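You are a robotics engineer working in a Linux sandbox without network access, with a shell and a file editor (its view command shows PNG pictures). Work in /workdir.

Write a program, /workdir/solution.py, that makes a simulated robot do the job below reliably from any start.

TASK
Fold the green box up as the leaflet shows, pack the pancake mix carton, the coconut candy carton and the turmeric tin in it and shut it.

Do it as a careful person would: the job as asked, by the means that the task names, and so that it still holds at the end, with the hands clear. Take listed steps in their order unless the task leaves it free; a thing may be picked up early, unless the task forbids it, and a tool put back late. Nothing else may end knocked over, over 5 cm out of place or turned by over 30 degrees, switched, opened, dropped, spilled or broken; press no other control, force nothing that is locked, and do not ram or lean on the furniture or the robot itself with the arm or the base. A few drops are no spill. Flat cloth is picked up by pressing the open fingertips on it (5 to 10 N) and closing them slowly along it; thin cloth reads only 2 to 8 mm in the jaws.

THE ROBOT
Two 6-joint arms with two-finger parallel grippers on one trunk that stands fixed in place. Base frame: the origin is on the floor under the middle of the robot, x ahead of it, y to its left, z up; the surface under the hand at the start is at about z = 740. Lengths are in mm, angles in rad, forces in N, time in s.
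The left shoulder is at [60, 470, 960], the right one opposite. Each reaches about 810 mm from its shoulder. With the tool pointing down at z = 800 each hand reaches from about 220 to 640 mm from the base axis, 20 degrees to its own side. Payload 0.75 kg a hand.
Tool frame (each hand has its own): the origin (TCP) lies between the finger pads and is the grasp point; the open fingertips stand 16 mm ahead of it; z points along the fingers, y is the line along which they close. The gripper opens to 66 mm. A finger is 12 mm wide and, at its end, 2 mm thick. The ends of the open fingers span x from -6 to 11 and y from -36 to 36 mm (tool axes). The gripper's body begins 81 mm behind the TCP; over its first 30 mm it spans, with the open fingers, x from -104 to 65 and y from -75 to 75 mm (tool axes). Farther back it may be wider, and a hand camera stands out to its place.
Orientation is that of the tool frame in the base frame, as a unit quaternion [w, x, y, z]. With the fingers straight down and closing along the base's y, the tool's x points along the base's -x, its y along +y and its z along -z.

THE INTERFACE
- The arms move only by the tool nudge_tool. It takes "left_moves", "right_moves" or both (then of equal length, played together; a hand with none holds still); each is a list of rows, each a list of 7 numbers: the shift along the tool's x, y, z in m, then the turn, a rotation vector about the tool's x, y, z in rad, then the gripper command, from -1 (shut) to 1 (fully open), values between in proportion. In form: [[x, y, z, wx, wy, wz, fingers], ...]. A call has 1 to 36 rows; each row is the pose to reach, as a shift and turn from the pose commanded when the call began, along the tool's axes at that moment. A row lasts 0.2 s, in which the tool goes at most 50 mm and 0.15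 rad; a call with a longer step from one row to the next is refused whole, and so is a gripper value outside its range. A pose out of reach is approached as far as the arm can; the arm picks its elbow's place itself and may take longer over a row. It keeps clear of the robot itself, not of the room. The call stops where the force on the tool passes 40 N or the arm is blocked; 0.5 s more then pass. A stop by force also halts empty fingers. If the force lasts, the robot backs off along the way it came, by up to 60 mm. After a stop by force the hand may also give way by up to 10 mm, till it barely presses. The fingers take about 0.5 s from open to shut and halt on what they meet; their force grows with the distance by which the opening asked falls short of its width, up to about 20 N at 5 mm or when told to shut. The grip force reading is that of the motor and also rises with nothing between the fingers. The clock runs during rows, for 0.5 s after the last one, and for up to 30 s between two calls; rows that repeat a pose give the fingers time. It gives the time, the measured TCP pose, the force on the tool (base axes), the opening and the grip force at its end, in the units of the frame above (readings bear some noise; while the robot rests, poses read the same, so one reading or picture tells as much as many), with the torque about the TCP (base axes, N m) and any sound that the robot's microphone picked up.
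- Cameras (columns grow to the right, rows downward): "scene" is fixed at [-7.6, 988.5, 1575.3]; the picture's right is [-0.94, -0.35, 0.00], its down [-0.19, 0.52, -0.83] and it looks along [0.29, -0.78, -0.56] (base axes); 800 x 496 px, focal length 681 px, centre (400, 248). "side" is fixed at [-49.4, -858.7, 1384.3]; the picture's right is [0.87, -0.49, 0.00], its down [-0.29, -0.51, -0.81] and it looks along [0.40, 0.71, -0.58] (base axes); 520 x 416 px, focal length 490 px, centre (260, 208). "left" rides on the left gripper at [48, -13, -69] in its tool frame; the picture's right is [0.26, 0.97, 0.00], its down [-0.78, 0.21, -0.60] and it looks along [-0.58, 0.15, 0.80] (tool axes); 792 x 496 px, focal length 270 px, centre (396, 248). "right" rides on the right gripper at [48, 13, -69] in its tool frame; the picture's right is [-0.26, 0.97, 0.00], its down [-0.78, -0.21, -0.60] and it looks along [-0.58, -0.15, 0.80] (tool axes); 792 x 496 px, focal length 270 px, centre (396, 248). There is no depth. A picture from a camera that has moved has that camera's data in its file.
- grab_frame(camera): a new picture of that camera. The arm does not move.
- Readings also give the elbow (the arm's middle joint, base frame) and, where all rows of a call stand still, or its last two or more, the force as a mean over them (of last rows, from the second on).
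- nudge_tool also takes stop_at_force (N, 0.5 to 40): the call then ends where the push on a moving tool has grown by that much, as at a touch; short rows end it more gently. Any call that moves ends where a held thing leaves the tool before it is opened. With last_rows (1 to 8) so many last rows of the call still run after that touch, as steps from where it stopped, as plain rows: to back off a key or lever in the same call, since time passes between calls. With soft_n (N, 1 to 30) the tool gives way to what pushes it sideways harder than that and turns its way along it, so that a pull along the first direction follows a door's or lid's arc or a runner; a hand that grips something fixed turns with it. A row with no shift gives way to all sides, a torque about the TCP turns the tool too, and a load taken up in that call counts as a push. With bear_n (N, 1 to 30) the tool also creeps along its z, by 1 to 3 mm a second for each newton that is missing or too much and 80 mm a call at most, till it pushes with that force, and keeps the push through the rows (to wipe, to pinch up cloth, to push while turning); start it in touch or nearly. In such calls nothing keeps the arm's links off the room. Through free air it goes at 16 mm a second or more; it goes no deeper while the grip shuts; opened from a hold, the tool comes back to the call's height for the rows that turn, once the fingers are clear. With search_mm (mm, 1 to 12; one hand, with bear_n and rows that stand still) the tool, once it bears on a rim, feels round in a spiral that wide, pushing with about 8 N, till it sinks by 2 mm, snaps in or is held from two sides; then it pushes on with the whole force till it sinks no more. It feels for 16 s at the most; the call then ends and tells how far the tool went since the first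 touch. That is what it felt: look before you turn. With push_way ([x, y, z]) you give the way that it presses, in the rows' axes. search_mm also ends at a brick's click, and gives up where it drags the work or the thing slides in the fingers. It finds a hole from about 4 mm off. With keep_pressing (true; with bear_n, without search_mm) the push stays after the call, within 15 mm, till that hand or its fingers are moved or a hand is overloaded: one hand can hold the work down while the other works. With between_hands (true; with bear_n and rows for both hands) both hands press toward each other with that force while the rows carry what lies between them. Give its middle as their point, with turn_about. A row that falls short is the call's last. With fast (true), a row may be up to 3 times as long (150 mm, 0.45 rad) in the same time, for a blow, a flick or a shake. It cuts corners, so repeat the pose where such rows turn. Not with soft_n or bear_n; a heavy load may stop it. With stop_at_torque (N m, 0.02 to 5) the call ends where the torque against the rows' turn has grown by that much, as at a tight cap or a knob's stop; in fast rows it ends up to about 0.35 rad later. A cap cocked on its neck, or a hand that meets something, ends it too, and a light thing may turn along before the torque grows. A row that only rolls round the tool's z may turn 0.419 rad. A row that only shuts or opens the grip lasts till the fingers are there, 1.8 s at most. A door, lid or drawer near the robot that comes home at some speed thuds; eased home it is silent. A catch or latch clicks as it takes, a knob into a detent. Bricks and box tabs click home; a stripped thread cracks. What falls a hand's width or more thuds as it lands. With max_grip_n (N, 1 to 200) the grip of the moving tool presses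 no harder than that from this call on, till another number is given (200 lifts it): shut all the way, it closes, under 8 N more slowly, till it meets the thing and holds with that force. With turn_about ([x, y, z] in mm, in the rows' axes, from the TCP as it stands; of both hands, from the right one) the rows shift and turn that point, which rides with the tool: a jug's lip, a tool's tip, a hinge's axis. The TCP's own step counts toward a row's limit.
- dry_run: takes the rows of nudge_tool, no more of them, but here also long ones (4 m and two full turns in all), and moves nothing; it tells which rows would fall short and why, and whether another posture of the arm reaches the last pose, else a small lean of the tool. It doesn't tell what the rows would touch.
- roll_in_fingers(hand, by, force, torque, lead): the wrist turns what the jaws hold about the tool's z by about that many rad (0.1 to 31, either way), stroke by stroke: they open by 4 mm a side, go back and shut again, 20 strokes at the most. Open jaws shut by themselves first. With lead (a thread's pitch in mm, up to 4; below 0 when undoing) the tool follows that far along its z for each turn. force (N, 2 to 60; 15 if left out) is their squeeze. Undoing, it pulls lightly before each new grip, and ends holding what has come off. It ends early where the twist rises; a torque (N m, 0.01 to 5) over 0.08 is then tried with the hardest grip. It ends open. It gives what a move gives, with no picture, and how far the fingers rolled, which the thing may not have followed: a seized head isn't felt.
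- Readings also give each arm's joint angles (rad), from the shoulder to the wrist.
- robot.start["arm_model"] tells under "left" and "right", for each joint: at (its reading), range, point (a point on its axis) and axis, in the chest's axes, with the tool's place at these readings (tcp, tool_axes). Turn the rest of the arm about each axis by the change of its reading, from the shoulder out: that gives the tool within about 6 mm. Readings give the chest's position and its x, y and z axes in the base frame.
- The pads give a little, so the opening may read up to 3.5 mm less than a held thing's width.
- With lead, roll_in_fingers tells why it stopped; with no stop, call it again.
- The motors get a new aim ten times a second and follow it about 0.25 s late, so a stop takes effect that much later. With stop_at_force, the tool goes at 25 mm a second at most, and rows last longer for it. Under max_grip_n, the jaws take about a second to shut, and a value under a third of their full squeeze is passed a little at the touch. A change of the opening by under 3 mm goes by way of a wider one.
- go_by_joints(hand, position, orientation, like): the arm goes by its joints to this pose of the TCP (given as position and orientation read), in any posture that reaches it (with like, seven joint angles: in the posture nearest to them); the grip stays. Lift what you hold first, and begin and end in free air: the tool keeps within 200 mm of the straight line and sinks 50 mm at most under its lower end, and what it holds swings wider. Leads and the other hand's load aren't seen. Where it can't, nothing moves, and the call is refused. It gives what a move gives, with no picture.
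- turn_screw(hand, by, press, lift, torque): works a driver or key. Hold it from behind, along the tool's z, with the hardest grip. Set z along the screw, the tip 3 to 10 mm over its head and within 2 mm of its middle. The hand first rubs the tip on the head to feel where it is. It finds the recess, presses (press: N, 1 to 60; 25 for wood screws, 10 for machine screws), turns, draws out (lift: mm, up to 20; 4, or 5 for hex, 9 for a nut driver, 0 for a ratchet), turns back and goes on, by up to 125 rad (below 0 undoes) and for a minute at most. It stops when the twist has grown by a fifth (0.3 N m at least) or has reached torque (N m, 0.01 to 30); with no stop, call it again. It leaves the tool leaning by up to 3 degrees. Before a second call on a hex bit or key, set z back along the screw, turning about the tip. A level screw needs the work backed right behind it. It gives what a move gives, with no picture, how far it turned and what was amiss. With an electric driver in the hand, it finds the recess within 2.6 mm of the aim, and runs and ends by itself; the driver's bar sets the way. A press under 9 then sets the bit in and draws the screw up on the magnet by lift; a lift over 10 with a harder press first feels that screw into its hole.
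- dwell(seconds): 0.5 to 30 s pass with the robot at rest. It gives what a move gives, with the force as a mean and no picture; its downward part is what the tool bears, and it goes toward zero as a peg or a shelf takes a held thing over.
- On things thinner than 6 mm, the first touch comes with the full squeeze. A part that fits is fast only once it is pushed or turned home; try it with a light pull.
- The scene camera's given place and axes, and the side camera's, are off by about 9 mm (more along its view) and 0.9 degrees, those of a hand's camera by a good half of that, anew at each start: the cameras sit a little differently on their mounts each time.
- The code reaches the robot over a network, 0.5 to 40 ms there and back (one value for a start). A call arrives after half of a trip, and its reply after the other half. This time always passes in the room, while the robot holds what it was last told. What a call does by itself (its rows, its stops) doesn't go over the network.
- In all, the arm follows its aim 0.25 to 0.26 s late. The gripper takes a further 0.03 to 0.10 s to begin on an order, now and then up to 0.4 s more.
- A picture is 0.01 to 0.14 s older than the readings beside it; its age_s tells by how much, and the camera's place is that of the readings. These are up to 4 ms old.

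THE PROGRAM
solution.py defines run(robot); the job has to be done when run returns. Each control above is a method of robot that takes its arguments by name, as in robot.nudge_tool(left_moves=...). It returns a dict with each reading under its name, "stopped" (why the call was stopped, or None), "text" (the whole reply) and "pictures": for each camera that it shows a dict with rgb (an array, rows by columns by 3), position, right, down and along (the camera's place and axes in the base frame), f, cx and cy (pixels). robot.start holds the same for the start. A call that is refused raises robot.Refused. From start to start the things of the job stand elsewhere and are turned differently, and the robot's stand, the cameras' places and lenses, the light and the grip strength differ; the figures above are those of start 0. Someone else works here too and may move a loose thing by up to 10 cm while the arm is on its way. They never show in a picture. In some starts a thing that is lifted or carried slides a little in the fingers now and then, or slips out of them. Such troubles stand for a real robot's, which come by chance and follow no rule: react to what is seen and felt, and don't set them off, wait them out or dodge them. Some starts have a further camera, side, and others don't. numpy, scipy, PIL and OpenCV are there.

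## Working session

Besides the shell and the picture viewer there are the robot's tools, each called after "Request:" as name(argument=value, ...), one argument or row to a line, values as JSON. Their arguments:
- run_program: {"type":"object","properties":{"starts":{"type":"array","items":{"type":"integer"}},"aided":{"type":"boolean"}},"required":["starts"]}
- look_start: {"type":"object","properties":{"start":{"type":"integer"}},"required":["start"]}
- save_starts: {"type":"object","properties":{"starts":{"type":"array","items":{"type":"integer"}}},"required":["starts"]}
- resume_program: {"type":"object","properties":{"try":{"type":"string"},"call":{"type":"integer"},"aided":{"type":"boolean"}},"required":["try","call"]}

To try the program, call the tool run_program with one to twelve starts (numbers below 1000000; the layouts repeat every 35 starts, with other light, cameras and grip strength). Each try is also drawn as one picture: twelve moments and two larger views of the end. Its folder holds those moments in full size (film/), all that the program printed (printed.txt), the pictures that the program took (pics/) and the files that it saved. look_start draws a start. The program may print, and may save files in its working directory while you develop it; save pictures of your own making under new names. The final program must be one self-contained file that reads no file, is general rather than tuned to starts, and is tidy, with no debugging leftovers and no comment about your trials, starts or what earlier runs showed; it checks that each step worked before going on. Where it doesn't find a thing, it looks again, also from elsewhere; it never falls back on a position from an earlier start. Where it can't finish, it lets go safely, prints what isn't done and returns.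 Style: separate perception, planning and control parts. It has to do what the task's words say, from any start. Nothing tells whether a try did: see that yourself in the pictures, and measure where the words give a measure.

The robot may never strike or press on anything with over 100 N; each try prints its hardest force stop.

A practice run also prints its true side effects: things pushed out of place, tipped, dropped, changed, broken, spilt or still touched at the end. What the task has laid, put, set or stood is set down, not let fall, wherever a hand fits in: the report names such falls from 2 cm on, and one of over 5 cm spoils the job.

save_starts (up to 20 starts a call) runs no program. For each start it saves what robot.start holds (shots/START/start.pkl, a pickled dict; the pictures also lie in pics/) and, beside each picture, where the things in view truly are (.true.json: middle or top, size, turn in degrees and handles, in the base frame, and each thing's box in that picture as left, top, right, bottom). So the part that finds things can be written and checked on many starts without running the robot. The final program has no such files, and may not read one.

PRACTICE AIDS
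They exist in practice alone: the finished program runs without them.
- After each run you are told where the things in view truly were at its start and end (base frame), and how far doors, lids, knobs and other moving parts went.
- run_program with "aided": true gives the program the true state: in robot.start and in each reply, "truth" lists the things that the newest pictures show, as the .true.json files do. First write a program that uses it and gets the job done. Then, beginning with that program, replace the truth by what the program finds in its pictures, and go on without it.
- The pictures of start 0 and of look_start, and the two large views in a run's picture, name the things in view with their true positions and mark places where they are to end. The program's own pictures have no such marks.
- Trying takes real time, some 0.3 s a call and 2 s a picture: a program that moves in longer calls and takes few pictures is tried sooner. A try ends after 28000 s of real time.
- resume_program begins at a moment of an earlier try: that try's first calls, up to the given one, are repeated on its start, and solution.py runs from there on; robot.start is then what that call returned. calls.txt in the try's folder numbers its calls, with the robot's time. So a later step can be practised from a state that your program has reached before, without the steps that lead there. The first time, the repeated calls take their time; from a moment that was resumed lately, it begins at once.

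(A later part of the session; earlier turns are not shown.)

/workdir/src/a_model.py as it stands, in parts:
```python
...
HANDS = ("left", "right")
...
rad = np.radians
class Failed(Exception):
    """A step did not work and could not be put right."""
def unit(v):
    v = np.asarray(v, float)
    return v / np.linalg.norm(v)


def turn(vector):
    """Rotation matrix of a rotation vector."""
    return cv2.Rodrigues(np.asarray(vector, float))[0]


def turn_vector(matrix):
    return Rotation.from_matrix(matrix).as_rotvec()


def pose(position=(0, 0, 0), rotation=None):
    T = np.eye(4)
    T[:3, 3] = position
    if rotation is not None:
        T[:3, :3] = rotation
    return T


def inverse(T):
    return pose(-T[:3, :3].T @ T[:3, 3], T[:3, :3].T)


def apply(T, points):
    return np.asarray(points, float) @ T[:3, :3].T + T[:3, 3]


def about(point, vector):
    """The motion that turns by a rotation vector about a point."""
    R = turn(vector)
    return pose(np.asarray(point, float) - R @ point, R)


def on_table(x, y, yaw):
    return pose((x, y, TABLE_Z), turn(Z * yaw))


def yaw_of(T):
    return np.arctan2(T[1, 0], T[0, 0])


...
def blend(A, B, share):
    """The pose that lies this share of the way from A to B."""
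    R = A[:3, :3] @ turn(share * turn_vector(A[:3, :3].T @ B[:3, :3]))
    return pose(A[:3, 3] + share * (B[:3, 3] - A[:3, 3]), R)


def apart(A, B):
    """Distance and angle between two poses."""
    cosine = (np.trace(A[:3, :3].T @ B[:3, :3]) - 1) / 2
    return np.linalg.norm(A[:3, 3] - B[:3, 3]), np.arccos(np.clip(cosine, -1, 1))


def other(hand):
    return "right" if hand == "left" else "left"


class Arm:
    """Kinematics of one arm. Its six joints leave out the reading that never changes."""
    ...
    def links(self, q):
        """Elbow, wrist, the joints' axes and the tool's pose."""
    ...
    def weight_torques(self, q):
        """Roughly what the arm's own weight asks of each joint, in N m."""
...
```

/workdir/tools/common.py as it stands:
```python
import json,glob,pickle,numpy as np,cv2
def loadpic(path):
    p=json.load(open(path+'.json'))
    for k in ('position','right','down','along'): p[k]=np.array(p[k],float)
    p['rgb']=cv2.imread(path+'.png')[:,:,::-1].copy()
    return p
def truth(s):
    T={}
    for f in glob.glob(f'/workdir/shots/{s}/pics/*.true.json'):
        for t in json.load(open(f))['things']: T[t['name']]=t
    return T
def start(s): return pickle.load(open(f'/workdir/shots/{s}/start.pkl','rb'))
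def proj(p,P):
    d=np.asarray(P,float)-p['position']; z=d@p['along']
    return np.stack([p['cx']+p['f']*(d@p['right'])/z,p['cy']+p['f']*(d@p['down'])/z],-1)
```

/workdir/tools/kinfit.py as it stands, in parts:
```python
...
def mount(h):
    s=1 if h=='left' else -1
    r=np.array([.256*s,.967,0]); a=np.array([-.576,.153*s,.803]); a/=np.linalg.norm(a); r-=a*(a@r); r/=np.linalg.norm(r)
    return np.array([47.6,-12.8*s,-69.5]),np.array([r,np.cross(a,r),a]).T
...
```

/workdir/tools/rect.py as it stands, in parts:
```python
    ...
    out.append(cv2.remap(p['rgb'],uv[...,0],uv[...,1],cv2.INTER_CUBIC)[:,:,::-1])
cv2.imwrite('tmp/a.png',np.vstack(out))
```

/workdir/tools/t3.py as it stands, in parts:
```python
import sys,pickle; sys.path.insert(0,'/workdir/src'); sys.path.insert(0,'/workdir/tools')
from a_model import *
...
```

```bash
cd /workdir; cat >> src/a_model.py <<'E'

class Calibration:
    """How a hand and its camera truly lie, given the arm's joint readings.

    The values are six joint offsets, six sags per N m of weight, and the camera's shift and turn
    on its mount.
    """

    SPREAD = np.r_[[0.03] * 6, 1e-5, 0.002, 0.004, 0.015, 0.015, 1e-5, [4.0] * 3, [0.008] * 3]

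    def __init__(self, arm):
        self.arm = arm
        self.values = np.zeros(18)
        right, along = unit((0.2567 * arm.side, 0.9665, 0.0)), unit((-0.5774, 0.1533 * arm.side, 0.8019))
        down = unit(np.cross(along, right))
        self.mount = pose((47.8, -12.6 * arm.side, -69.4), np.array([np.cross(down, along), down, along]).T)

    def error(self, q):
        return self.values[:6] + self.values[6:12] * self.arm.weight_torques(q)

    def tool(self, q):
        return self.arm.tool(q + self.error(q))

    def camera_in_tool(self):
        return pose(self.mount[:3, 3] + self.values[12:15], turn(self.values[15:]) @ self.mount[:3, :3])

    def joints(self, T, near=None):
        """The readings at which the tool truly has this pose."""
        q = self.arm.joints(T, near)
        return None if q is None else q - self.error(q)


# The blank lies flat in the box's frame: origin under the middle of its floor, y toward the lid.
CARD = 2.9
HALF_WIDTH, HALF_DEPTH, WALL = 91.5, 96.6, 53.0
EAR_HINGE, WING_HINGE = 93.3, 87.0
TOP_HINGE, INNER_HINGE, LID_HINGE, FLAP_HINGE = -149.5, -156.3, 149.6, 332.5


class Panel:
    """One stiff piece of the blank, with the crease that joins it to its parent."""

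    def __init__(self, parent, pivot, outward, outline):
        self.parent = parent
        self.pivot = np.array([*pivot, CARD / 2])
        self.outward = np.array([*outward, 0.0])
        self.axis = np.cross(self.outward, Z)
        corners = np.array(outline, float)
        following = np.roll(corners, -1, axis=0)
        if np.sum(corners[:, 0] * following[:, 1] - corners[:, 1] * following[:, 0]) < 0:
            corners = corners[::-1]
        self.corners = np.c_[corners, np.zeros(len(corners))]
        points, normals = [], []
        for a, b in zip(self.corners, np.roll(self.corners, -1, axis=0)):
            for step in np.arange(3.0, np.linalg.norm(b - a) - 2.9, 5.0):
                points.append(a + step * unit(b - a))
                normals.append(np.cross(unit(b - a), Z))
        self.edge_points, self.edge_normals = np.array(points), np.array(normals)


def make_panels():
    def both(half):
        return half + [(-x, y) for x, y in reversed(half)]

    panels = {
        "floor": Panel(None, (0, 0), (0, 1), both([(HALF_WIDTH, -HALF_DEPTH), (HALF_WIDTH, HALF_DEPTH)])),
        "front": Panel("floor", (0, -HALF_DEPTH), (0, -1), both([(91.5, -HALF_DEPTH), (91.5, TOP_HINGE)])),
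        "top": Panel("front", (0, TOP_HINGE), (0, -1), both([(89.3, TOP_HINGE), (89.3, INNER_HINGE)])),
        "inner": Panel("top", (0, INNER_HINGE), (0, -1), both(
            [(89.2, INNER_HINGE), (86.4, -207.3), (68, -207.3), (66, -210.3), (35, -210.3), (33, -207.3)])),
        "back": Panel("floor", (0, HALF_DEPTH), (0, 1), both([(89.5, HALF_DEPTH), (89.5, LID_HINGE)])),
        "lid": Panel("back", (0, LID_HINGE), (0, 1), both([(WING_HINGE, LID_HINGE), (WING_HINGE, FLAP_HINGE)])),
        "flap": Panel("lid", (0, FLAP_HINGE), (0, 1), both([(82.2, FLAP_HINGE), (70, 377)])),
    }
    for s, name in ((1, "near"), (-1, "far")):
        def mirrored(outline, sy=1):
            return [(s * x, sy * y) for x, y in outline]

        ear = [(94.0, EAR_HINGE), (143, EAR_HINGE), (143, 133.3), (133.6, 152.4), (94.0, 152.4)]
        panels[name + " side"] = Panel("floor", (s * HALF_WIDTH, 0), (s, 0), mirrored(
            [(HALF_WIDTH, -EAR_HINGE), (144.9, -EAR_HINGE), (144.9, EAR_HINGE), (HALF_WIDTH, EAR_HINGE)]))
        panels[name + " front ear"] = Panel(name + " side", (s * 118.7, -EAR_HINGE), (0, -1), mirrored(ear, -1))
        panels[name + " back ear"] = Panel(name + " side", (s * 118.7, EAR_HINGE), (0, 1), mirrored(ear))
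        panels[name + " wing"] = Panel("lid", (s * WING_HINGE, 241.0), (s, 0), mirrored(
            [(WING_HINGE, 153.3), (101, 162), (113.5, 175.7), (121.8, 188.5), (129, 202.5), (129, 308.7),
             (WING_HINGE, 325.8)]))
    return panels


PANELS = make_panels()


class Box:
    """Where the box lies and how far each crease is folded, from 0 when flat."""

    def __init__(self, place, angles=None):
        self.place = place
        self.angles = dict.fromkeys(PANELS, 0.0) | (angles or {})

    def folded(self, angles):
        return Box(self.place, self.angles | angles)

    def frames(self):
        """For each panel, the motion from the flat blank's frame to the room."""
        frames = {}
        for name, panel in PANELS.items():
            before = frames[panel.parent] if panel.parent else self.place
            frames[name] = before @ about(panel.pivot, panel.axis * self.angles[name])
        return frames

    @staticmethod
    def hangs_on(name, crease):
        while name and name != crease:
            name = PANELS[name].parent
        return name is not None

E
cat > src/b_perception.py <<'E'

# =====================================================================================
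# PERCEPTION
# =====================================================================================

class View:
    """One picture. A hand's picture knows the joint readings that it was taken at."""

    def __init__(self, picture, calibration=None, q=None):
        self.calibration, self.q = calibration, q
        self.f, self.centre = picture["f"], np.array([picture["cx"], picture["cy"]]) - 0.5
        self.given = pose(picture["position"], np.array([picture[k] for k in ("right", "down", "along")]).T)
        self.rgb = np.asarray(picture["rgb"])
        smooth = cv2.GaussianBlur(self.rgb.astype(np.float32), (0, 0), 0.7) + 3
        self.red = smooth[..., 0]
        self.bright = smooth.max(axis=2)
        self.greenness = np.log(smooth[..., 1] / smooth[..., 0])
        self.yellowness = np.log(smooth[..., 1] / smooth[..., 2])
        self.slack = np.zeros(6)
        self.update()

    def update(self):
        """Work the camera's pose out anew from the calibration and this picture's own slack."""
        if self.calibration:
            q = self.q + self.calibration.error(self.q) + self.slack
            self.camera = self.calibration.arm.tool(q) @ self.calibration.camera_in_tool()
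        else:
            self.camera = pose(self.given[:3, 3] + self.slack[:3], turn(self.slack[3:]) @ self.given[:3, :3])

    def slack_spread(self):
        return np.array([.002, .002, .003, .004, .004, .005]) if self.calibration else np.r_[[8.0] * 3, [0.012] * 3]

    def slack_twists(self):
        """How each slack value moves the camera, as rows of a turn and a shift of the origin."""
        if not self.calibration:
            return np.array([np.r_[0, 0, 0, e] for e in np.eye(3)]
                            + [np.r_[e, np.cross(self.camera[:3, 3], e)] for e in np.eye(3)])
        arm = self.calibration.arm
        elbow, wrist, axes, _ = arm.links(self.q + self.calibration.error(self.q))
        return np.c_[axes, np.cross([arm.shoulder, arm.shoulder, elbow, wrist, wrist, wrist], axes)]

    def calibration_twists(self):
        joints = self.slack_twists()
        axes = self.calibration.tool(self.q)[:3, :3].T
        return np.vstack([joints, joints * self.calibration.arm.weight_torques(self.q)[:, None],
                          np.c_[np.zeros((3, 3)), axes], np.c_[axes, np.cross(self.camera[:3, 3], axes)]])

    def local(self, points):
        return (np.asarray(points, float) - self.camera[:3, 3]) @ self.camera[:3, :3]

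    def project(self, points):
        p = self.local(points)
        return self.centre + self.f * p[..., :2] / np.maximum(p[..., 2:], 5.0)

    def on_plane(self, pixels, z):
        rays = np.c_[(np.asarray(pixels, float) - self.centre) / self.f, np.ones(len(pixels))] @ self.camera[:3, :3].T
        return self.camera[:3, 3] + rays * ((z - self.camera[2, 3]) / np.minimum(rays[:, 2:], -1e-3))

    @staticmethod
    def sample(image, pixels):
        return map_coordinates(image, [pixels[..., 1], pixels[..., 0]], order=1, cval=np.nan)

    def fill(self, mask, corners, value=1):
        """Draw a flat polygon into a mask, cut off where it passes behind the camera."""
        p, kept = self.local(corners), []
        for a, b in zip(p, np.roll(p, -1, axis=0)):
            if a[2] > 10:
                kept.append(a)
            if (a[2] > 10) != (b[2] > 10):
                kept.append(a + (b - a) * (10 - a[2]) / (b[2] - a[2]))
        if len(kept) > 2:
            kept = np.array(kept)
            pixels = self.centre + self.f * kept[:, :2] / kept[:, 2:]
            cv2.fillPoly(mask, [np.round(pixels * 8).astype(np.int32)], value, shift=3)

    def silhouette(self, box):
        mask = np.zeros(self.red.shape, np.uint8)
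        for name, frame in box.frames().items():
            self.fill(mask, apply(frame, PANELS[name].corners + Z * CARD / 2))
        return mask


def find_edges(view, box, reach):
    """Match the box's outline with steps from green to table within reach pixels of it.

    Gives the outline's points, their panels, the normals in the picture and the offsets along them.
    """
    names = list(PANELS)
    frames = box.frames()
    low = np.vstack([apply(frames[n], PANELS[n].edge_points) for n in names])
    normal = np.vstack([PANELS[n].edge_normals @ frames[n][:3, :3].T for n in names])
    up = np.vstack([np.tile(frames[n][:3, 2], (len(PANELS[n].edge_points), 1)) for n in names])
    owner = np.concatenate([[i] * len(PANELS[n].edge_points) for i, n in enumerate(names)])
    along = view.project(low + np.cross(up, normal)) - view.project(low)
    across = np.c_[along[:, 1], -along[:, 0]] / (np.linalg.norm(along, axis=1, keepdims=True) + 1e-9)
    across *= np.sign(np.sum(across * (view.project(low + normal) - view.project(low)), axis=1))[:, None]
    outer = np.sum(across * (view.project(low + CARD * up) - view.project(low)), axis=1) > 0
    points = low + CARD * up * outer[:, None]
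    pixels = view.project(points)
    covered = view.silhouette(box).astype(np.float32)
    keep = (view.local(points)[:, 2] > 40) & (view.sample(covered, pixels + 2.5 * across) < 0.3)
    keep &= view.sample(covered, pixels + 5 * across) < 0.3
    points, owner, across, pixels = points[keep], owner[keep], across[keep], pixels[keep]
    steps = np.arange(-reach - 3, reach + 3.01, 0.5)
    line = pixels[:, None] + steps[None, :, None] * across[:, None]
    red, green, yellow = (view.sample(image, line) for image in (view.red, view.greenness, view.yellowness))
    fitting = (green[:, :-12] > 0.15) & (green[:, 12:] < 0.05) & (yellow[:, 12:] > 0.2)
    rise = np.nan_to_num(np.where(fitting, red[:, 7:-5] - red[:, 5:-7], 0))
    best = np.clip((rise * (1 - 0.4 * np.abs(steps[6:-6]) / reach)).argmax(axis=1), 1, rise.shape[1] - 2)
    a, b, c = (rise[np.arange(len(best)), best + k] for k in (-1, 0, 1))
    found = (a > 0) & (c > 0) & (b > 5)
    offset = steps[6:-6][best] + np.clip(0.25 * (a - c) / np.minimum(a - 2 * b + c, -1e-6), -0.5, 0.5)
    return points[found], owner[found], across[found], offset[found]


def fit_box(views, guess, creases=None, shift=5.0, reaches=(12, 8, 5, 3, 3), calibrations=()):
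    """Fit the box's place, the given creases (name: spread) and calibrations to the pictures.

    Gives the box, the number of outline points that agree, and how uncertain each crease stays.
    """
    creases = creases or {}
    first_own = 3 + len(creases)
    first_slack = first_own + 18 * len(calibrations)
    spread = np.concatenate([[shift, shift, shift / 150], list(creases.values())]
                            + [c.SPREAD for c in calibrations] + [v.slack_spread() for v in views])
    x = np.concatenate([np.zeros(first_own)] + [c.values for c in calibrations] + [v.slack for v in views])
    moved = np.array([[Box.hangs_on(name, crease) for crease in creases] for name in PANELS], bool)
    box = guess
    for reach in reaches:
        frames, rows, offsets = box.frames(), [], []
        own = [np.r_[0, 0, 0, X], np.r_[0, 0, 0, Y], np.r_[Z, np.cross(box.place[:3, 3], Z)]]
        for name in creases:
            axis = frames[name][:3, :3] @ PANELS[name].axis
            own.append(np.r_[axis, np.cross(apply(frames[name], PANELS[name].pivot), axis)])
        for i, view in enumerate(views):
            view.update()
            points, owner, across, offset = find_edges(view, box, reach)
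            p = view.local(points)
            pull = (np.c_[across, -np.sum(across * p[:, :2], axis=1) / p[:, 2]] * view.f / p[:, 2:]) @ view.camera[:3, :3].T
            wrench = np.c_[np.cross(points, pull), pull]
            J = np.zeros((len(points), len(x)))
            J[:, :first_own] = wrench @ np.array(own).T
            J[:, 3:first_own] *= moved[owner]
            if view.calibration in calibrations:
                k = first_own + 18 * calibrations.index(view.calibration)
                J[:, k:k + 18] = -wrench @ view.calibration_twists().T
            J[:, first_slack + 6 * i:first_slack + 6 * i + 6] = -wrench @ view.slack_twists().T
            rows.append(J)
            offsets.append(offset)
        J, offset = np.vstack(rows), np.concatenate(offsets)
        step = np.zeros(len(x))
        for scale in np.array([0.5, 0.3, 0.2, 0.15]) * reach:
            weight = 1 / (1 + ((offset - J @ step) / scale) ** 2) / max(1.5, scale) ** 2
            information = J.T @ (J * weight[:, None]) + np.diag(spread**-2.0)
            step = np.linalg.solve(information, J.T @ (weight * offset) - x / spread**2)
        x = x + step
        place = on_table(*(guess.place[:2, 3] + x[:2]), yaw_of(guess.place) + x[2])
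        box = Box(place, guess.angles | {n: guess.angles[n] + x[3 + k] for k, n in enumerate(creases)})
        for k, calibration in enumerate(calibrations):
            calibration.values = x[first_own + 18 * k:first_own + 18 * k + 18]
        for i, view in enumerate(views):
            view.slack = x[first_slack + 6 * i:first_slack + 6 * i + 6]
            view.update()
    doubt = np.sqrt(np.diag(np.linalg.inv(information)))
    agreeing = int(np.sum(np.abs(offset - J @ step) < 1.0))
    return box, agreeing, dict(zip(["x", "y", "yaw", *creases], doubt))

E
cat > src/d_control.py <<'E'

# =====================================================================================
# CONTROL: the two hands
# =====================================================================================

class Hand:
    """One arm's state: what it was told, what it reads, and how far its joints trail."""

    def __init__(self, name, start):
        self.name = name
        self.arm = Arm(name, start)
        self.calibration = Calibration(self.arm)
        self.read(start)
        self.told = self.aim = self.q = np.array(start["arm_model"][name]["at"])[Arm.JOINTS]
        self.way = np.zeros(6)
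        self.grip = 66.0
        self.trail = {1: np.array([-.003, -.009, -.007, -.005, -.002, -.005]),
                      -1: np.array([.003, .0048, .003, .005, .007, .005])}

    def read(self, reply):
        q = np.array(reply[self.name + "_joint angles"])[Arm.JOINTS]
        _, wrist, axes, T = self.arm.links(q)
        elbow, shoulder = self.arm.links(q)[0], self.arm.shoulder
        J = np.cross(axes, T[:3, 3] - np.array([shoulder, shoulder, elbow, wrist, wrist, wrist])).T
        self.q = q + J.T @ np.linalg.solve(J @ J.T + 1e5 * np.eye(3), reply[self.name + "_position"] - T[:3, 3])
        self.force = np.array(reply[self.name + "_wrist_force"])
        self.width = reply[self.name + "_grip_width"]

    @property
    def pose(self):
        """Where the tool truly is."""
        return self.calibration.tool(self.q)

    @property
    def goal(self):
        """Where the tool was last sent."""
        return self.calibration.tool(self.aim)

    def trail_scale(self, q, way):
        """A shoulder that lifts trails in proportion to the weight that it bears."""
        scale = np.ones(6)
        if way[1] < 0:
            scale[1] = max(self.arm.weight_torques(q)[1], 2.0)
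        return scale

    def expected_trail(self, q, way):
        return np.where(way > 0, self.trail[1], np.where(way < 0, self.trail[-1], 0)) * self.trail_scale(q, way)

    def learn_trail(self, joints):
        """Take in how far the given joints trail after a move through free air."""
        seen = (self.q - self.told) / self.trail_scale(self.q, self.way)
        for j in np.flatnonzero(joints):
            self.trail[self.way[j]][j] += 0.35 * (seen[j] - self.trail[self.way[j]][j])


class Hands:
    """Moves the hands along paths of true poses, making up for the joints' friction."""

    def __init__(self, robot):
        self.robot = robot
        self.hand = {name: Hand(name, robot.start) for name in HANDS}
        self.heard = ""

    def __getitem__(self, name):
        return self.hand[name]

    def look(self, camera):
        picture = self.robot.grab_frame(camera=camera)["pictures"][camera]
        if camera in HANDS:
            return View(picture, self[camera].calibration, self[camera].q)
        return View(picture)

    def move(self, paths, step=25.0, free=True, **options):
        """Play paths (hand: list of poses, or of pose and opening) together, way point by way point."""
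        paths = {h: [w if isinstance(w, tuple) else (w, None) for w in path] for h, path in paths.items()}
        count = max(len(path) for path in paths.values())
        now = {h: (self[h].goal, self[h].grip, self[h].aim) for h in paths}
        rows = {h: [] for h in paths}
        for k in range(count):
            targets = {h: path[min(k, len(path) - 1)] for h, path in paths.items()}
            gaps = np.array([apart(now[h][0], targets[h][0]) for h in paths])
            pieces = int(max(gaps[:, 0].max() / step, gaps[:, 1].max() / min(0.1, step / 120))) + 1
            for h, (T, grip) in targets.items():
                start, was, q = now[h]
                grip = was if grip is None else grip
                for i in range(1, pieces + 1):
                    q = self[h].calibration.joints(blend(start, T, i / pieces), q)
                    if q is None:
                        raise Failed(f"the {h} hand cannot reach {np.round(T[:3, 3])}")
                    rows[h].append((q, was + (grip - was) * i / pieces))
                now[h] = (T, grip, q)
        return self.play(rows, free, **options)

    def play(self, rows, free=True, **options):
        """Send rows of joint angles and openings, each joint told ahead by what it will trail."""
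        orders, travel = {}, {}
        for h, path in rows.items():
            hand = self[h]
            orders[h], travel[h], told, mark = [], np.zeros(6), hand.told, hand.aim.copy()
            for q, grip in path:
                change = q - mark
                moves = np.abs(change) > np.where(change * hand.way > 0, 0.0, 0.0015)
                way = np.where(moves, np.sign(change), hand.way)
                travel[h] = np.where(way == hand.way, travel[h], 0) + np.abs(change) * moves
                told = np.where(moves, q - hand.expected_trail(q, way), told)
                mark, hand.way = np.where(moves, q, mark), way
                orders[h].append((told, grip))
            hand.aim = path[-1][0]
        reply = self.send(orders, **options)
        if free and not reply["stopped"]:
            for h in rows:
                self[h].learn_trail(travel[h] > 0.03)
        return reply

    def send(self, orders, **options):
        """Turn orders into the robot's rows, in as many calls as it takes."""
        names = list(orders)
        last = {h: self[h].told for h in names}
        steps = []
        for k in range(len(orders[names[0]])):
            gaps = np.array([apart(self[h].arm.tool(last[h]), self[h].arm.tool(orders[h][k][0])) for h in names])
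            pieces = int(max(gaps[:, 0].max() / 46, gaps[:, 1].max() / 0.135)) + 1
            for i in range(1, pieces + 1):
                steps.append({h: (last[h] + (orders[h][k][0] - last[h]) * i / pieces, orders[h][k][1]) for h in names})
            last = {h: orders[h][k][0] for h in names}
        for first in range(0, len(steps), 36):
            batch, moves = steps[first:first + 36], {}
            for h in names:
                back = inverse(self[h].arm.tool(self[h].told))
                shifts = [(back @ self[h].arm.tool(s[h][0]), s[h][1]) for s in batch]
                moves[h + "_moves"] = [[*map(float, D[:3, 3] / 1000), *map(float, turn_vector(D[:3, :3])),
                                        float(np.clip(grip / 33 - 1, -1, 1))] for D, grip in shifts]
                self[h].told, self[h].grip = batch[-1][h]
            reply = self.robot.nudge_tool(**moves, **options)
            self.take(reply)
            if reply["stopped"] or "out of reach" in reply["text"]:
                print("stopped:", reply["stopped"], [l for l in reply["text"].split("\n") if "reach" in l])
                for h in names:
                    self[h].told = self[h].aim = self[h].q
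                    self[h].way = np.zeros(6)
                break
        return reply

    def take(self, reply):
        for hand in self.hand.values():
            hand.read(reply)
        for line in reply["text"].split("\n"):
            if "sound" in line or "click" in line or "heard" in line:
                self.heard += line + "\n"
                print("HEARD", line)

    def settle(self, *names, within=0.8):
        """Take out what is left between goal and reading, in free air."""
        for _ in range(3):
            orders = {}
            for h in names:
                hand = self[h]
                distance, angle = apart(hand.pose, hand.goal)
                if distance > within or angle > 0.015:
                    miss = hand.aim - hand.q
                    moves = np.abs(miss) > np.array([.001, .001, .0015, .004, .003, .008])
                    way = np.where(moves, np.sign(miss), hand.way)
                    told = np.where(way == hand.way, hand.told + miss * moves,
                                    hand.aim - 0.9 * hand.expected_trail(hand.aim, way))
                    hand.way = way
                    orders[h] = [(told, hand.grip)]
            if not orders:
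                return
            self.send(orders)

E
cat > tools/build.sh <<'E'
#!/bin/bash
# build.sh [extra files]: concatenates src into solution.py
cd /workdir; cat src/[a-z]_*.py "$@" > solution.py
E
chmod +x tools/build.sh
cat > dev/common_dev.py <<'E'

import pickle, os
def frame(z, x):
    z=unit(z); x=unit(np.array(x,float)-z*(np.array(x)@z))
    return np.array([x,np.cross(z,x),z]).T
def tips(p,R,lat=0.0):
    return pose(np.asarray(p,float)-R@np.array([0,lat,16.0]),R)
DOWN=frame([0,0,-1],[-1,0,0])
def truth_box(reply):
    T={t['name']:t for t in reply['truth']}; b=T['green box']
    return on_table(*b['centre'][:2],rad(b['yaw']))
def angles(reply):
    return {t['name'][10:]:t['now'] for t in reply.get('truth',[]) if 'now' in t and abs(t['now'])>.5}
def dev_calibrate(H,box):
    views=[]
    c=box.place[:3,3]
    for h,sg in (('left',1),('right',-1)):
        H.move({other(h):[pose([300,-sg*400,980],DOWN)]},step=40)
        for (dx,dy,z,tx,ty,yaw) in [(-30,120,900,0,-.3,0),(-60,60,830,.3,-.5,1.2),(-10,130,820,-.1,-.2,-1.2),(-100,20,850,.5,-.6,0),(0,170,810,.3,0,0.3),(-70,80,880,-.1,-.6,-.7),(-40,100,810,.5,-.7,.8)]:
            R=frame([tx,ty*sg,-1],[-np.cos(yaw),np.sin(yaw)*sg,0])
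            T=pose([c[0]+dx,c[1]+(dy if sg>0 else -dy-130),z],R)
            if H[h].calibration.joints(T) is None: print('skip'); continue
            H.move({h:[T,T]},step=40); views.append(H.look(h))
            print(h,'err',np.round(H[h].pose[:3,3]-T[:3,3],1))
    H.move({'right':[pose([300,-400,980],DOWN)]},step=40)
    box,n,doubt=fit_box(views,box,shift=10,reaches=(30,20,12,8,5,3,3),calibrations=[H[h].calibration for h in HANDS])
    print('box',np.round(box.place[:2,3],1),np.degrees(yaw_of(box.place)),n,doubt)
    for h in HANDS: v=H[h].calibration.values; print(h,np.round(np.degrees(v[:12]),2),np.round(v[12:15],1),np.round(np.degrees(v[15:]),2))
    return box,views
def save_state(H,box,name):
    pickle.dump((H.hand,box),open('/workdir/tmp/state_%s.pkl'%name,'wb')) if False else None
    pickle.dump(dict(hands={h:{k:v for k,v in vars(H[h]).items() if k not in('arm','calibration')}|dict(values=H[h].calibration.values) for h in HANDS},place=box.place,angles=box.angles),open('/workdir/tmp/state_%s.pkl'%name,'wb'))
def load_state(robot,name):
    s0=pickle.load(open('/workdir/shots/0/start.pkl','rb'))
    st=robot.start
    class R0: start=s0
    H=Hands(R0); H.robot=robot
    d=pickle.load(open('/workdir/tmp/state_%s.pkl'%name,'rb'))
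    for h in HANDS:
        v=dict(d['hands'][h]); H[h].calibration.values=v.pop('values'); vars(H[h]).update(v)
    return H,Box(d['place'],d['angles'])
E
cat > dev/e1.py <<'E'
def run(robot):
    H=Hands(robot)
    box,views=dev_calibrate(H,Box(truth_box(robot.start)))
    save_state(H,box,'cal12')
    robot.dwell(seconds=.5)
    raw=[(v.calibration.arm.side,v.q,v.rgb,v.slack) for v in views]
    port=[]
    H.move({'left':[pose([400,60,790],frame([.0,-1,-.9],[0,-1,1])@turn(Z*0))]})
    Tl=tips([400,40,800],frame([0,-1,-1.],[0,0,-1])@turn(Z*np.pi))
    H.move({'left':[pose([330,150,900],DOWN),pose([400,100,830],frame([0,-1,-.7],[0,0,1])@turn(Z*np.pi*0))]}) if False else None
    H.move({'left':[pose([400,150,900],DOWN)]})
    H.move({'left':[pose([400,70,800],frame([0,-1,-1],[0,1,-1])@turn(Z*0))]}) if False else None
    pickle.dump(dict(raw=raw,port=port),open('log.pkl','wb'))
E
cat > dev/e1.py <<'E'
def run(robot):
    H=Hands(robot)
    box,views=dev_calibrate(H,Box(truth_box(robot.start)))
    save_state(H,box,'cal12')
    robot.dwell(seconds=.5)
    raw=[(v.calibration.arm.side,v.q,v.rgb,v.slack) for v in views]
    port=[]
    H.move({'left':[pose([380,150,900],DOWN),pose([380,110,830],frame([0,-.6,-1],[0,1,0]))]})
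    for g in (66,0):
        for yaw in (0,30,60,90,-45,-90):
            T=pose([380,-70,800],turn(Z*rad(yaw))@DOWN)
            H.move({'right':[(T,g),T,T,T]})
            v=H.look('left'); port.append(dict(rgb=v.rgb,cam=v.camera,tool=H['right'].pose,g=H['right'].width))
    pickle.dump(dict(raw=raw,port=port),open('log.pkl','wb'))
E
tools/build.sh dev/common_dev.py dev/e1.py; python3 -c "import solution"
```

```text
(no output)
```

Request:
run_program(
  starts=[12],
  aided=true,
)

```text
start 12: the program ran to its end; ended at 106 s after 57 calls; force stops 0; side effects: none; picture: runs/007_start12/film.png
truly, at the start (base frame, mm): green box middle [459.0, 78.0, 741.0], turned -175.0 degrees; pancake mix carton middle [408.0, -432.0, 752.0], turned -172.0 degrees; green box inside top [459.0, 76.0, 743.0], turned -175.0 degrees; coconut candy carton middle [631.0, 349.0, 750.0], turned -27.0 degrees; turmeric tin middle [300.0, 374.0, 751.0], turned -114.0 degrees; green box right back ear middle [353.0, -55.0, 741.0], turned to 0.0 degrees (shut 90.0, open 0.0); green box right lid wing middle [374.0, -176.0, 741.0], turned to 0.0 degrees (shut 90.0, open 0.0); green box back wall middle [470.0, -45.0, 741.0], turned to -0.0 degrees (shut 90.0, open 0.0); green box right front ear middle [330.0, 189.0, 741.0], turned to -0.0 degrees (shut 90.0, open 0.0); green box right side middle [341.0, 67.0, 741.0], turned to 0.0 degrees (shut 90.0, open 0.0); green box lid middle [481.0, -162.0, 741.0], turned to 0.0 degrees (shut 90.0, open 0.0); green box inner wall middle [441.0, 260.0, 741.0], turned to -0.0 degrees (shut 90.0, open 0.0); green box wall top middle [444.0, 230.0, 741.0], turned to -0.0 degrees (shut 90.0, open 0.0); green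 box front wall middle [447.0, 201.0, 741.0], turned to -0.0 degrees (shut 90.0, open 0.0); green box lid flap middle [492.0, -275.0, 741.0], turned to 0.0 degrees (shut 90.0, open 0.0); green box left back ear middle [588.0, -33.0, 741.0], turned to 0.0 degrees (shut 90.0, open 0.0)
truly, at the end (base frame, mm): green box middle [459.0, 78.0, 741.0], turned -175.0 degrees; pancake mix carton middle [408.0, -432.0, 752.0], turned -172.0 degrees; green box inside top [459.0, 76.0, 743.0], turned -175.0 degrees; coconut candy carton middle [631.0, 349.0, 750.0], turned -27.0 degrees; green box right back ear middle [353.0, -55.0, 741.0], turned to 0.0 degrees (shut 90.0, open 0.0); green box right side middle [341.0, 67.0, 741.0], turned to 0.0 degrees (shut 90.0, open 0.0); green box back wall middle [470.0, -45.0, 741.0], turned to -0.0 degrees (shut 90.0, open 0.0); green box right lid wing middle [374.0, -176.0, 741.0], turned to 0.0 degrees (shut 90.0, open 0.0); green box right front ear middle [330.0, 189.0, 741.0], turned to -0.0 degrees (shut 90.0, open 0.0); green box front wall middle [447.0, 201.0, 741.0], turned to -0.0 degrees (shut 90.0, open 0.0); green box lid middle [481.0, -162.0, 741.0], turned to 0.0 degrees (shut 90.0, open 0.0); green box wall top middle [444.0, 230.0, 741.0], turned to -0.0 degrees (shut 90.0, open 0.0); green box inner wall middle [441.0, 260.0, 741.0], turned to -0.0 degrees (shut 90.0, open 0.0); green box left side middle [576.0, 89.0, 741.0], turned to 0.0 degrees (shut 90.0, open 0.0); green box left back ear middle [588.0, -33.0, 741.0], turned to 0.0 degrees (shut 90.0, open 0.0); green box left front ear middle [565.0, 211.0, 741.0], turned to -0.0 degrees (shut 90.0, open 0.0)
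truly, parts that move: green box right back ear turns from 90 (shut) to 0 (open) degrees: 0 at the start, 0 to 0 on the way, 0 at the end; green box right lid wing turns from 90 (shut) to 0 (open) degrees: 0 at the start, 0 to 0 on the way, 0 at the end; green box back wall turns from 90 (shut) to 0 (open) degrees: -0 at the start, -0 to -0 on the way, -0 at the end; green box right front ear turns from 90 (shut) to 0 (open) degrees: -0 at the start, -0 to -0 on the way, -0 at the end; green box right side turns from 90 (shut) to 0 (open) degrees: 0 at the start, 0 to 0 on the way, 0 at the end; green box lid turns from 90 (shut) to 0 (open) degrees: 0 at the start, 0 to 0 on the way, 0 at the end; green box inner wall turns from 90 (shut) to 0 (open) degrees: -0 at the start, -0 to -0 on the way, -0 at the end; green box wall top turns from 90 (shut) to 0 (open) degrees: -0 at the start, -0 to -0 on the way, -0 at the end
left err [-1.1  0.8  1.6]
left err [1.3 0.3 0.5]
left err [-0.7 -1.4 -0.2]
left err [0.9 0.9 0.1]
left err [0.1 1.5 0.8]
left err [ 1.1 -0.5  0.3]
left err [ 1.6  0.7 -0.3]
right err [-2.2  1.2 -1. ]
right err [-0.2  0.9  2.2]
right err [-1.3  1.9  0.6]
right err [1.2 0.2 3.5]
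right err [-2.   1.7  0.1]
right err [1.2 0.1 1.4]
right err [-1.2  1.6  0.6]
box [458.8  78.4] -174.79775250001873 1580 {'x': np.float64(1.4250825796919786), 'y': np.float64(1.813999528388685), 'yaw': np.float64(0.002917834883672027)}
left [ 0.33  0.19 -0.42 -0.36  0.1  -1.68  0.    0.01 -0.04 -0.03  0.23 -0.  ] [-1.3  0.6  5.3] [0.34 0.07 0.12]
right [-1.08 -0.23 -0.05  1.84  0.28  0.25  0.    0.04  0.01 -0.    0.22 -0.  ] [-0.3 -1.2 -2.8] [0.33 0.21 0.03]
```

```bash
cd /workdir
grep -n dwell runs/007_start12/calls.txt; cat > tools/port.py <<'E'
import sys,pickle; sys.path.insert(0,'/workdir/src')
from a_model import *
L=pickle.load(open('runs/007_start12/log.pkl','rb'))['port']
out=[]
for i,ax in ((0,0),(3,1),(5,1),(6,0),(9,1),(11,1)):
    e=L[i]; S=3
    u=np.arange(-80,80,1/S); w=np.arange(-110,30,1/S); U,W=np.meshgrid(u,w)
    P=np.zeros(U.shape+(3,)); P[...,ax]=U; P[...,2]=W
    cam=apply(inverse(e['tool']),e['cam'][:3,3])
    if ax==0 and e['g']>30: P[...,1]=33*np.sign(cam[1])
    p=apply(inverse(e['cam'])@e['tool'],P); uv=(269.5*p[...,:2]/p[...,2:]+[395.5,247.5]).astype(np.float32)
    im=cv2.remap(e['rgb'][:,:,::-1].copy(),uv[...,0],uv[...,1],cv2.INTER_CUBIC); im=(255*(im/255.)**.6).astype(np.uint8)
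    for g in range(-80,80,20): cv2.line(im,((g+80)*S,0),((g+80)*S,140*S),(255,0,0) if g else (0,0,255),1)
    for g in range(-104,30,20): cv2.line(im,(0,(g+110)*S),(160*S,(g+110)*S),(255,0,0) if g!=16 else (0,0,255),1)
    cv2.putText(im,'xy'[ax]+' cam '+str(np.round(cam)),(5,410),0,.5,(0,0,0)); out.append(im)
cv2.imwrite('tmp/a.png',np.vstack([np.hstack(out[:3]),np.hstack(out[3:])]))
E
python3 tools/port.py
```

```text
32:32 58.7 s dwell
```

View /workdir/tmp/a.png

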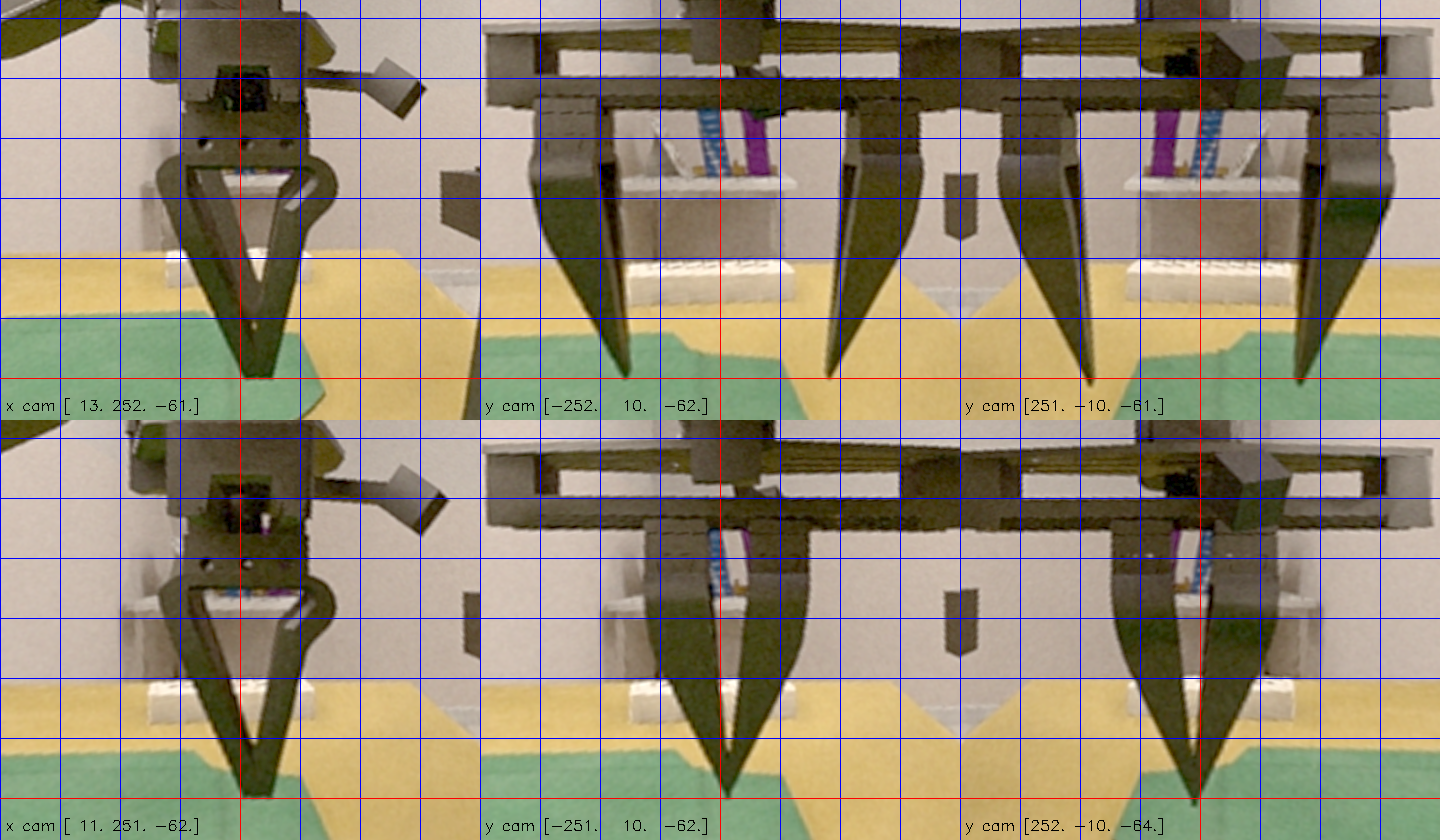

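```bash
cd /workdir
python3 - <<'E'
s=open('/workdir/dev/common_dev.py').read()
s=s.replace("R@np.array([0,lat,16.0])","R@np.array([5.0,lat,16.0])")
s+='''
def show(H,tag,cam='scene'):
    r=H.robot.grab_frame(camera=cam)
    T={t['name']:t for t in r.get('truth',[])}
    b=T.get('green box',{})
    print(tag,b.get('centre'),b.get('yaw'),b.get('tilt'),angles(r),'| F',H['left'].force,H['right'].force)
def tip_of(H,h,box):
    return np.round(apply(inverse(box.place)@H[h].pose,[5,0,16]),1)
def bt(box,p,z,x,lat=0.0):
    "tip pose given in box frame"
    return box.place@tips(p,frame(z,x),lat)
'''
open('/workdir/dev/common_dev.py','w').write(s)
E
cat > dev/e2.py <<'E'
def run(robot):
    H,box=load_state(robot,'cal12')
    # pin with right hand (box +y is to the right)
    zr,xr=[-.3,-.8,-1],[1,0,0]
    H.move({'right':[(bt(box,[0,85,120],zr,xr),0),bt(box,[0,85,12],zr,xr)]})
    H.settle('right'); print('pin',tip_of(H,'right',box))
    H.move({'right':[bt(box,[0,85,-1],zr,xr)]},step=6,free=False); print('pin',tip_of(H,'right',box),H['right'].force)
    zl,xl=[-1,.25,-1],[0,1,0]
    y=-45
    def arc(a,r): return bt(box,[91.5+r*np.cos(rad(a)),y,1.45+r*np.sin(rad(a))],zl,xl)
    H.move({'left':[(bt(box,[153,y,120],zl,xl),0),bt(box,[153,y,12],zl,xl)]})
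    H.settle('left'); print('l',tip_of(H,'left',box))
    H.move({'left':[bt(box,[153,y,-1],zl,xl)]},step=6,free=False); print('l',tip_of(H,'left',box),H['left'].force)
    z0=tip_of(H,'left',box)[2]
    H.move({'left':[bt(box,[142,y,z0-.5],zl,xl)]},step=3,free=False); print('l',tip_of(H,'left',box),H['left'].force)
    show(H,'pushed','left')
    for a in (5,10,20,35,50):
        H.move({'left':[arc(a,50-a/10)]},step=3,free=False); print('l',tip_of(H,'left',box)); show(H,a,'left')
    for top in (90,120,150,175):
        H.move({'left':[arc(a,42) for a in range(60,top+1,5)]},step=8,free=False); show(H,('held',top),'side')
        H.move({'left':[arc(a,42) for a in range(top,59,-10)]+[bt(box,[165,y,50],zl,xl)]},step=10,free=False); show(H,('free',top),'side')
        robot.dwell(seconds=10); show(H,'10s','side')
        H.move({'left':[bt(box,[165,y,15],zl,xl),arc(25,42),arc(45,42)]},step=10,free=False)
    H.move({'left':[bt(box,[165,y,15],zl,xl)]})
    robot.dwell(seconds=30); show(H,'30s','side')
    robot.dwell(seconds=30); show(H,'60s','side')
E
tools/build.sh dev/common_dev.py dev/e2.py
```

```text
(no output)
```

Request:
resume_program(
  try="runs/007_start12",
  call=32,
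  aided=true,
)

```text
start 12: the program crashed; ended at 68 s after 5 calls; force stops 0; side effects: kit box is still touched; picture: runs/008_start12/film.png
truly, at the start (base frame, mm): green box middle [459.0, 78.0, 741.0], turned -175.0 degrees; pancake mix carton middle [408.0, -432.0, 752.0], turned -172.0 degrees; green box inside top [459.0, 76.0, 743.0], turned -175.0 degrees; coconut candy carton middle [631.0, 349.0, 750.0], turned -27.0 degrees; turmeric tin middle [300.0, 374.0, 751.0], turned -114.0 degrees; green box right back ear middle [353.0, -55.0, 741.0], turned to 0.0 degrees (shut 90.0, open 0.0); green box right lid wing middle [374.0, -176.0, 741.0], turned to 0.0 degrees (shut 90.0, open 0.0); green box back wall middle [470.0, -45.0, 741.0], turned to -0.0 degrees (shut 90.0, open 0.0); green box right front ear middle [330.0, 189.0, 741.0], turned to -0.0 degrees (shut 90.0, open 0.0); green box right side middle [341.0, 67.0, 741.0], turned to 0.0 degrees (shut 90.0, open 0.0); green box lid middle [481.0, -162.0, 741.0], turned to 0.0 degrees (shut 90.0, open 0.0); green box inner wall middle [441.0, 260.0, 741.0], turned to -0.0 degrees (shut 90.0, open 0.0); green box wall top middle [444.0, 230.0, 741.0], turned to -0.0 degrees (shut 90.0, open 0.0); green box front wall middle [447.0, 201.0, 741.0], turned to -0.0 degrees (shut 90.0, open 0.0); green box lid flap middle [492.0, -275.0, 741.0], turned to 0.0 degrees (shut 90.0, open 0.0); green box left back ear middle [588.0, -33.0, 741.0], turned to 0.0 degrees (shut 90.0, open 0.0)
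truly, at the end (base frame, mm): green box middle [459.0, 79.0, 741.0], turned -175.0 degrees; pancake mix carton middle [408.0, -432.0, 752.0], turned -172.0 degrees; green box inside top [459.0, 77.0, 743.0], turned -175.0 degrees; coconut candy carton middle [631.0, 349.0, 750.0], turned -27.0 degrees; turmeric tin middle [300.0, 374.0, 751.0], turned -114.0 degrees; green box back wall middle [471.0, -44.0, 741.0], turned to 0.0 degrees (shut 90.0, open 0.0); green box right back ear middle [353.0, -54.0, 742.0], turned to 0.0 degrees (shut 90.0, open 0.0); green box left back ear middle [588.0, -32.0, 742.0], turned to 0.0 degrees (shut 90.0, open 0.0); green box lid middle [482.0, -161.0, 741.0], turned to -0.0 degrees (shut 90.0, open 0.0); green box right side middle [342.0, 68.0, 742.0], turned to 0.0 degrees (shut 90.0, open 0.0); green box left side middle [577.0, 90.0, 741.0], turned to 0.0 degrees (shut 90.0, open 0.0); green box right lid wing middle [375.0, -175.0, 741.0], turned to 0.0 degrees (shut 90.0, open 0.0); green box left lid wing middle [590.0, -155.0, 742.0], turned to 0.0 degrees (shut 90.0, open 0.0); green box front wall middle [448.0, 202.0, 742.0], turned to 0.0 degrees (shut 90.0, open 0.0); green box right front ear middle [330.0, 190.0, 742.0], turned to -0.0 degrees (shut 90.0, open 0.0); green box left front ear middle [565.0, 212.0, 742.0], turned to -0.0 degrees (shut 90.0, open 0.0)
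truly, parts that move: green box right back ear turns from 90 (shut) to 0 (open) degrees: 0 at the start, 0 to 0 on the way, 0 at the end; green box right lid wing turns from 90 (shut) to 0 (open) degrees: 0 at the start, 0 to 0 on the way, 0 at the end; green box back wall turns from 90 (shut) to 0 (open) degrees: -0 at the start, -0 to -0 on the way, 0 at the end; green box right front ear turns from 90 (shut) to 0 (open) degrees: -0 at the start, -0 to -0 on the way, -0 at the end; green box right side turns from 90 (shut) to 0 (open) degrees: 0 at the start, 0 to 0 on the way, 0 at the end; green box lid turns from 90 (shut) to 0 (open) degrees: 0 at the start, 0 to 0 on the way, -0 at the end; green box inner wall turns from 90 (shut) to 0 (open) degrees: -0 at the start, -0 to -0 on the way, -0 at the end; green box wall top turns from 90 (shut) to 0 (open) degrees: -0 at the start, -0 to -0 on the way, -0 at the end
pin [-0.4 84.  12.3]
pin [-0.8 81.8  4.2] [-3.3 -3.6  4.4]
Traceback (most recent call last):
  File "solution.py", line 660, in run
    H.move({'left':[(bt(box,[153,y,120],zl,xl),0),bt(box,[153,y,12],zl,xl)]})
    ~~~~~~^^^^^^^^^^^^^^^^^^^^^^^^^^^^^^^^^^^^^^^^^^^^^^^^^^^^^^^^^^^^^^^^^^^
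  File "solution.py", line 516, in move
    raise Failed(f"the {h} hand cannot reach {np.round(T[:3, 3])}")
<run_path>.Failed: the left hand cannot reach [291. 116. 871.]
```

```bash
cd /workdir; cat > tools/layout.py <<'E'
import sys; sys.path.insert(0,'/workdir/src'); sys.path.insert(0,'/workdir/tools')
from common import *
S=5.0
xs=np.arange(1000,50,-S); ys=np.arange(750,-750,-S)
X,Y=np.meshgrid(xs,ys,indexing='ij'); P=np.stack([X,Y,0*X+740],-1)
tiles=[]
for s in range(35):
    d=start(s); best=np.zeros(X.shape+(3,),np.uint8); sc=np.full(X.shape,-9.)
    for c,p in d['pictures'].items():
        uv=proj(p,P).astype(np.float32); im=cv2.remap(p['rgb'],uv[...,0],uv[...,1],cv2.INTER_LINEAR)
        f=im.astype(float)+3; ok=((P-p['position'])@p['along']>0)&(im.sum(-1)>0)
        v=np.where(np.log(f[...,1]/f[...,2])>.45,3,np.where((np.log(f[...,1]/f[...,0])>.2)&(f[...,1]>50),2,f.sum(-1)/800))*ok
        m=v>sc; best[m]=im[m]; sc[m]=v[m]
    t=best[:,:,::-1].copy()
    for x in (200,400,600): cv2.line(t,(0,int((1000-x)/S)),(300,int((1000-x)/S)),(255,0,0),1)
    cv2.putText(t,str(s),(3,15),0,.5,(0,0,255),2); tiles.append(t)
    L=truth(s).get('leaflet')
    if L: print(s,L)
tiles.append(0*tiles[0])
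cv2.imwrite('tmp/a.png',np.vstack([np.hstack(tiles[i*6:i*6+6]) for i in range(6)]))
E
python3 tools/layout.py
```

```text
9 {'name': 'leaflet', 'centre': [650.0, 23.0, 873.0], 'size': [420.0, 193.0, 265.0], 'yaw': -94.0, 'tilt': 0, 'foot_top_z': [740.0, 1005.0], 'box': [0, 124, 378, 496]}
```

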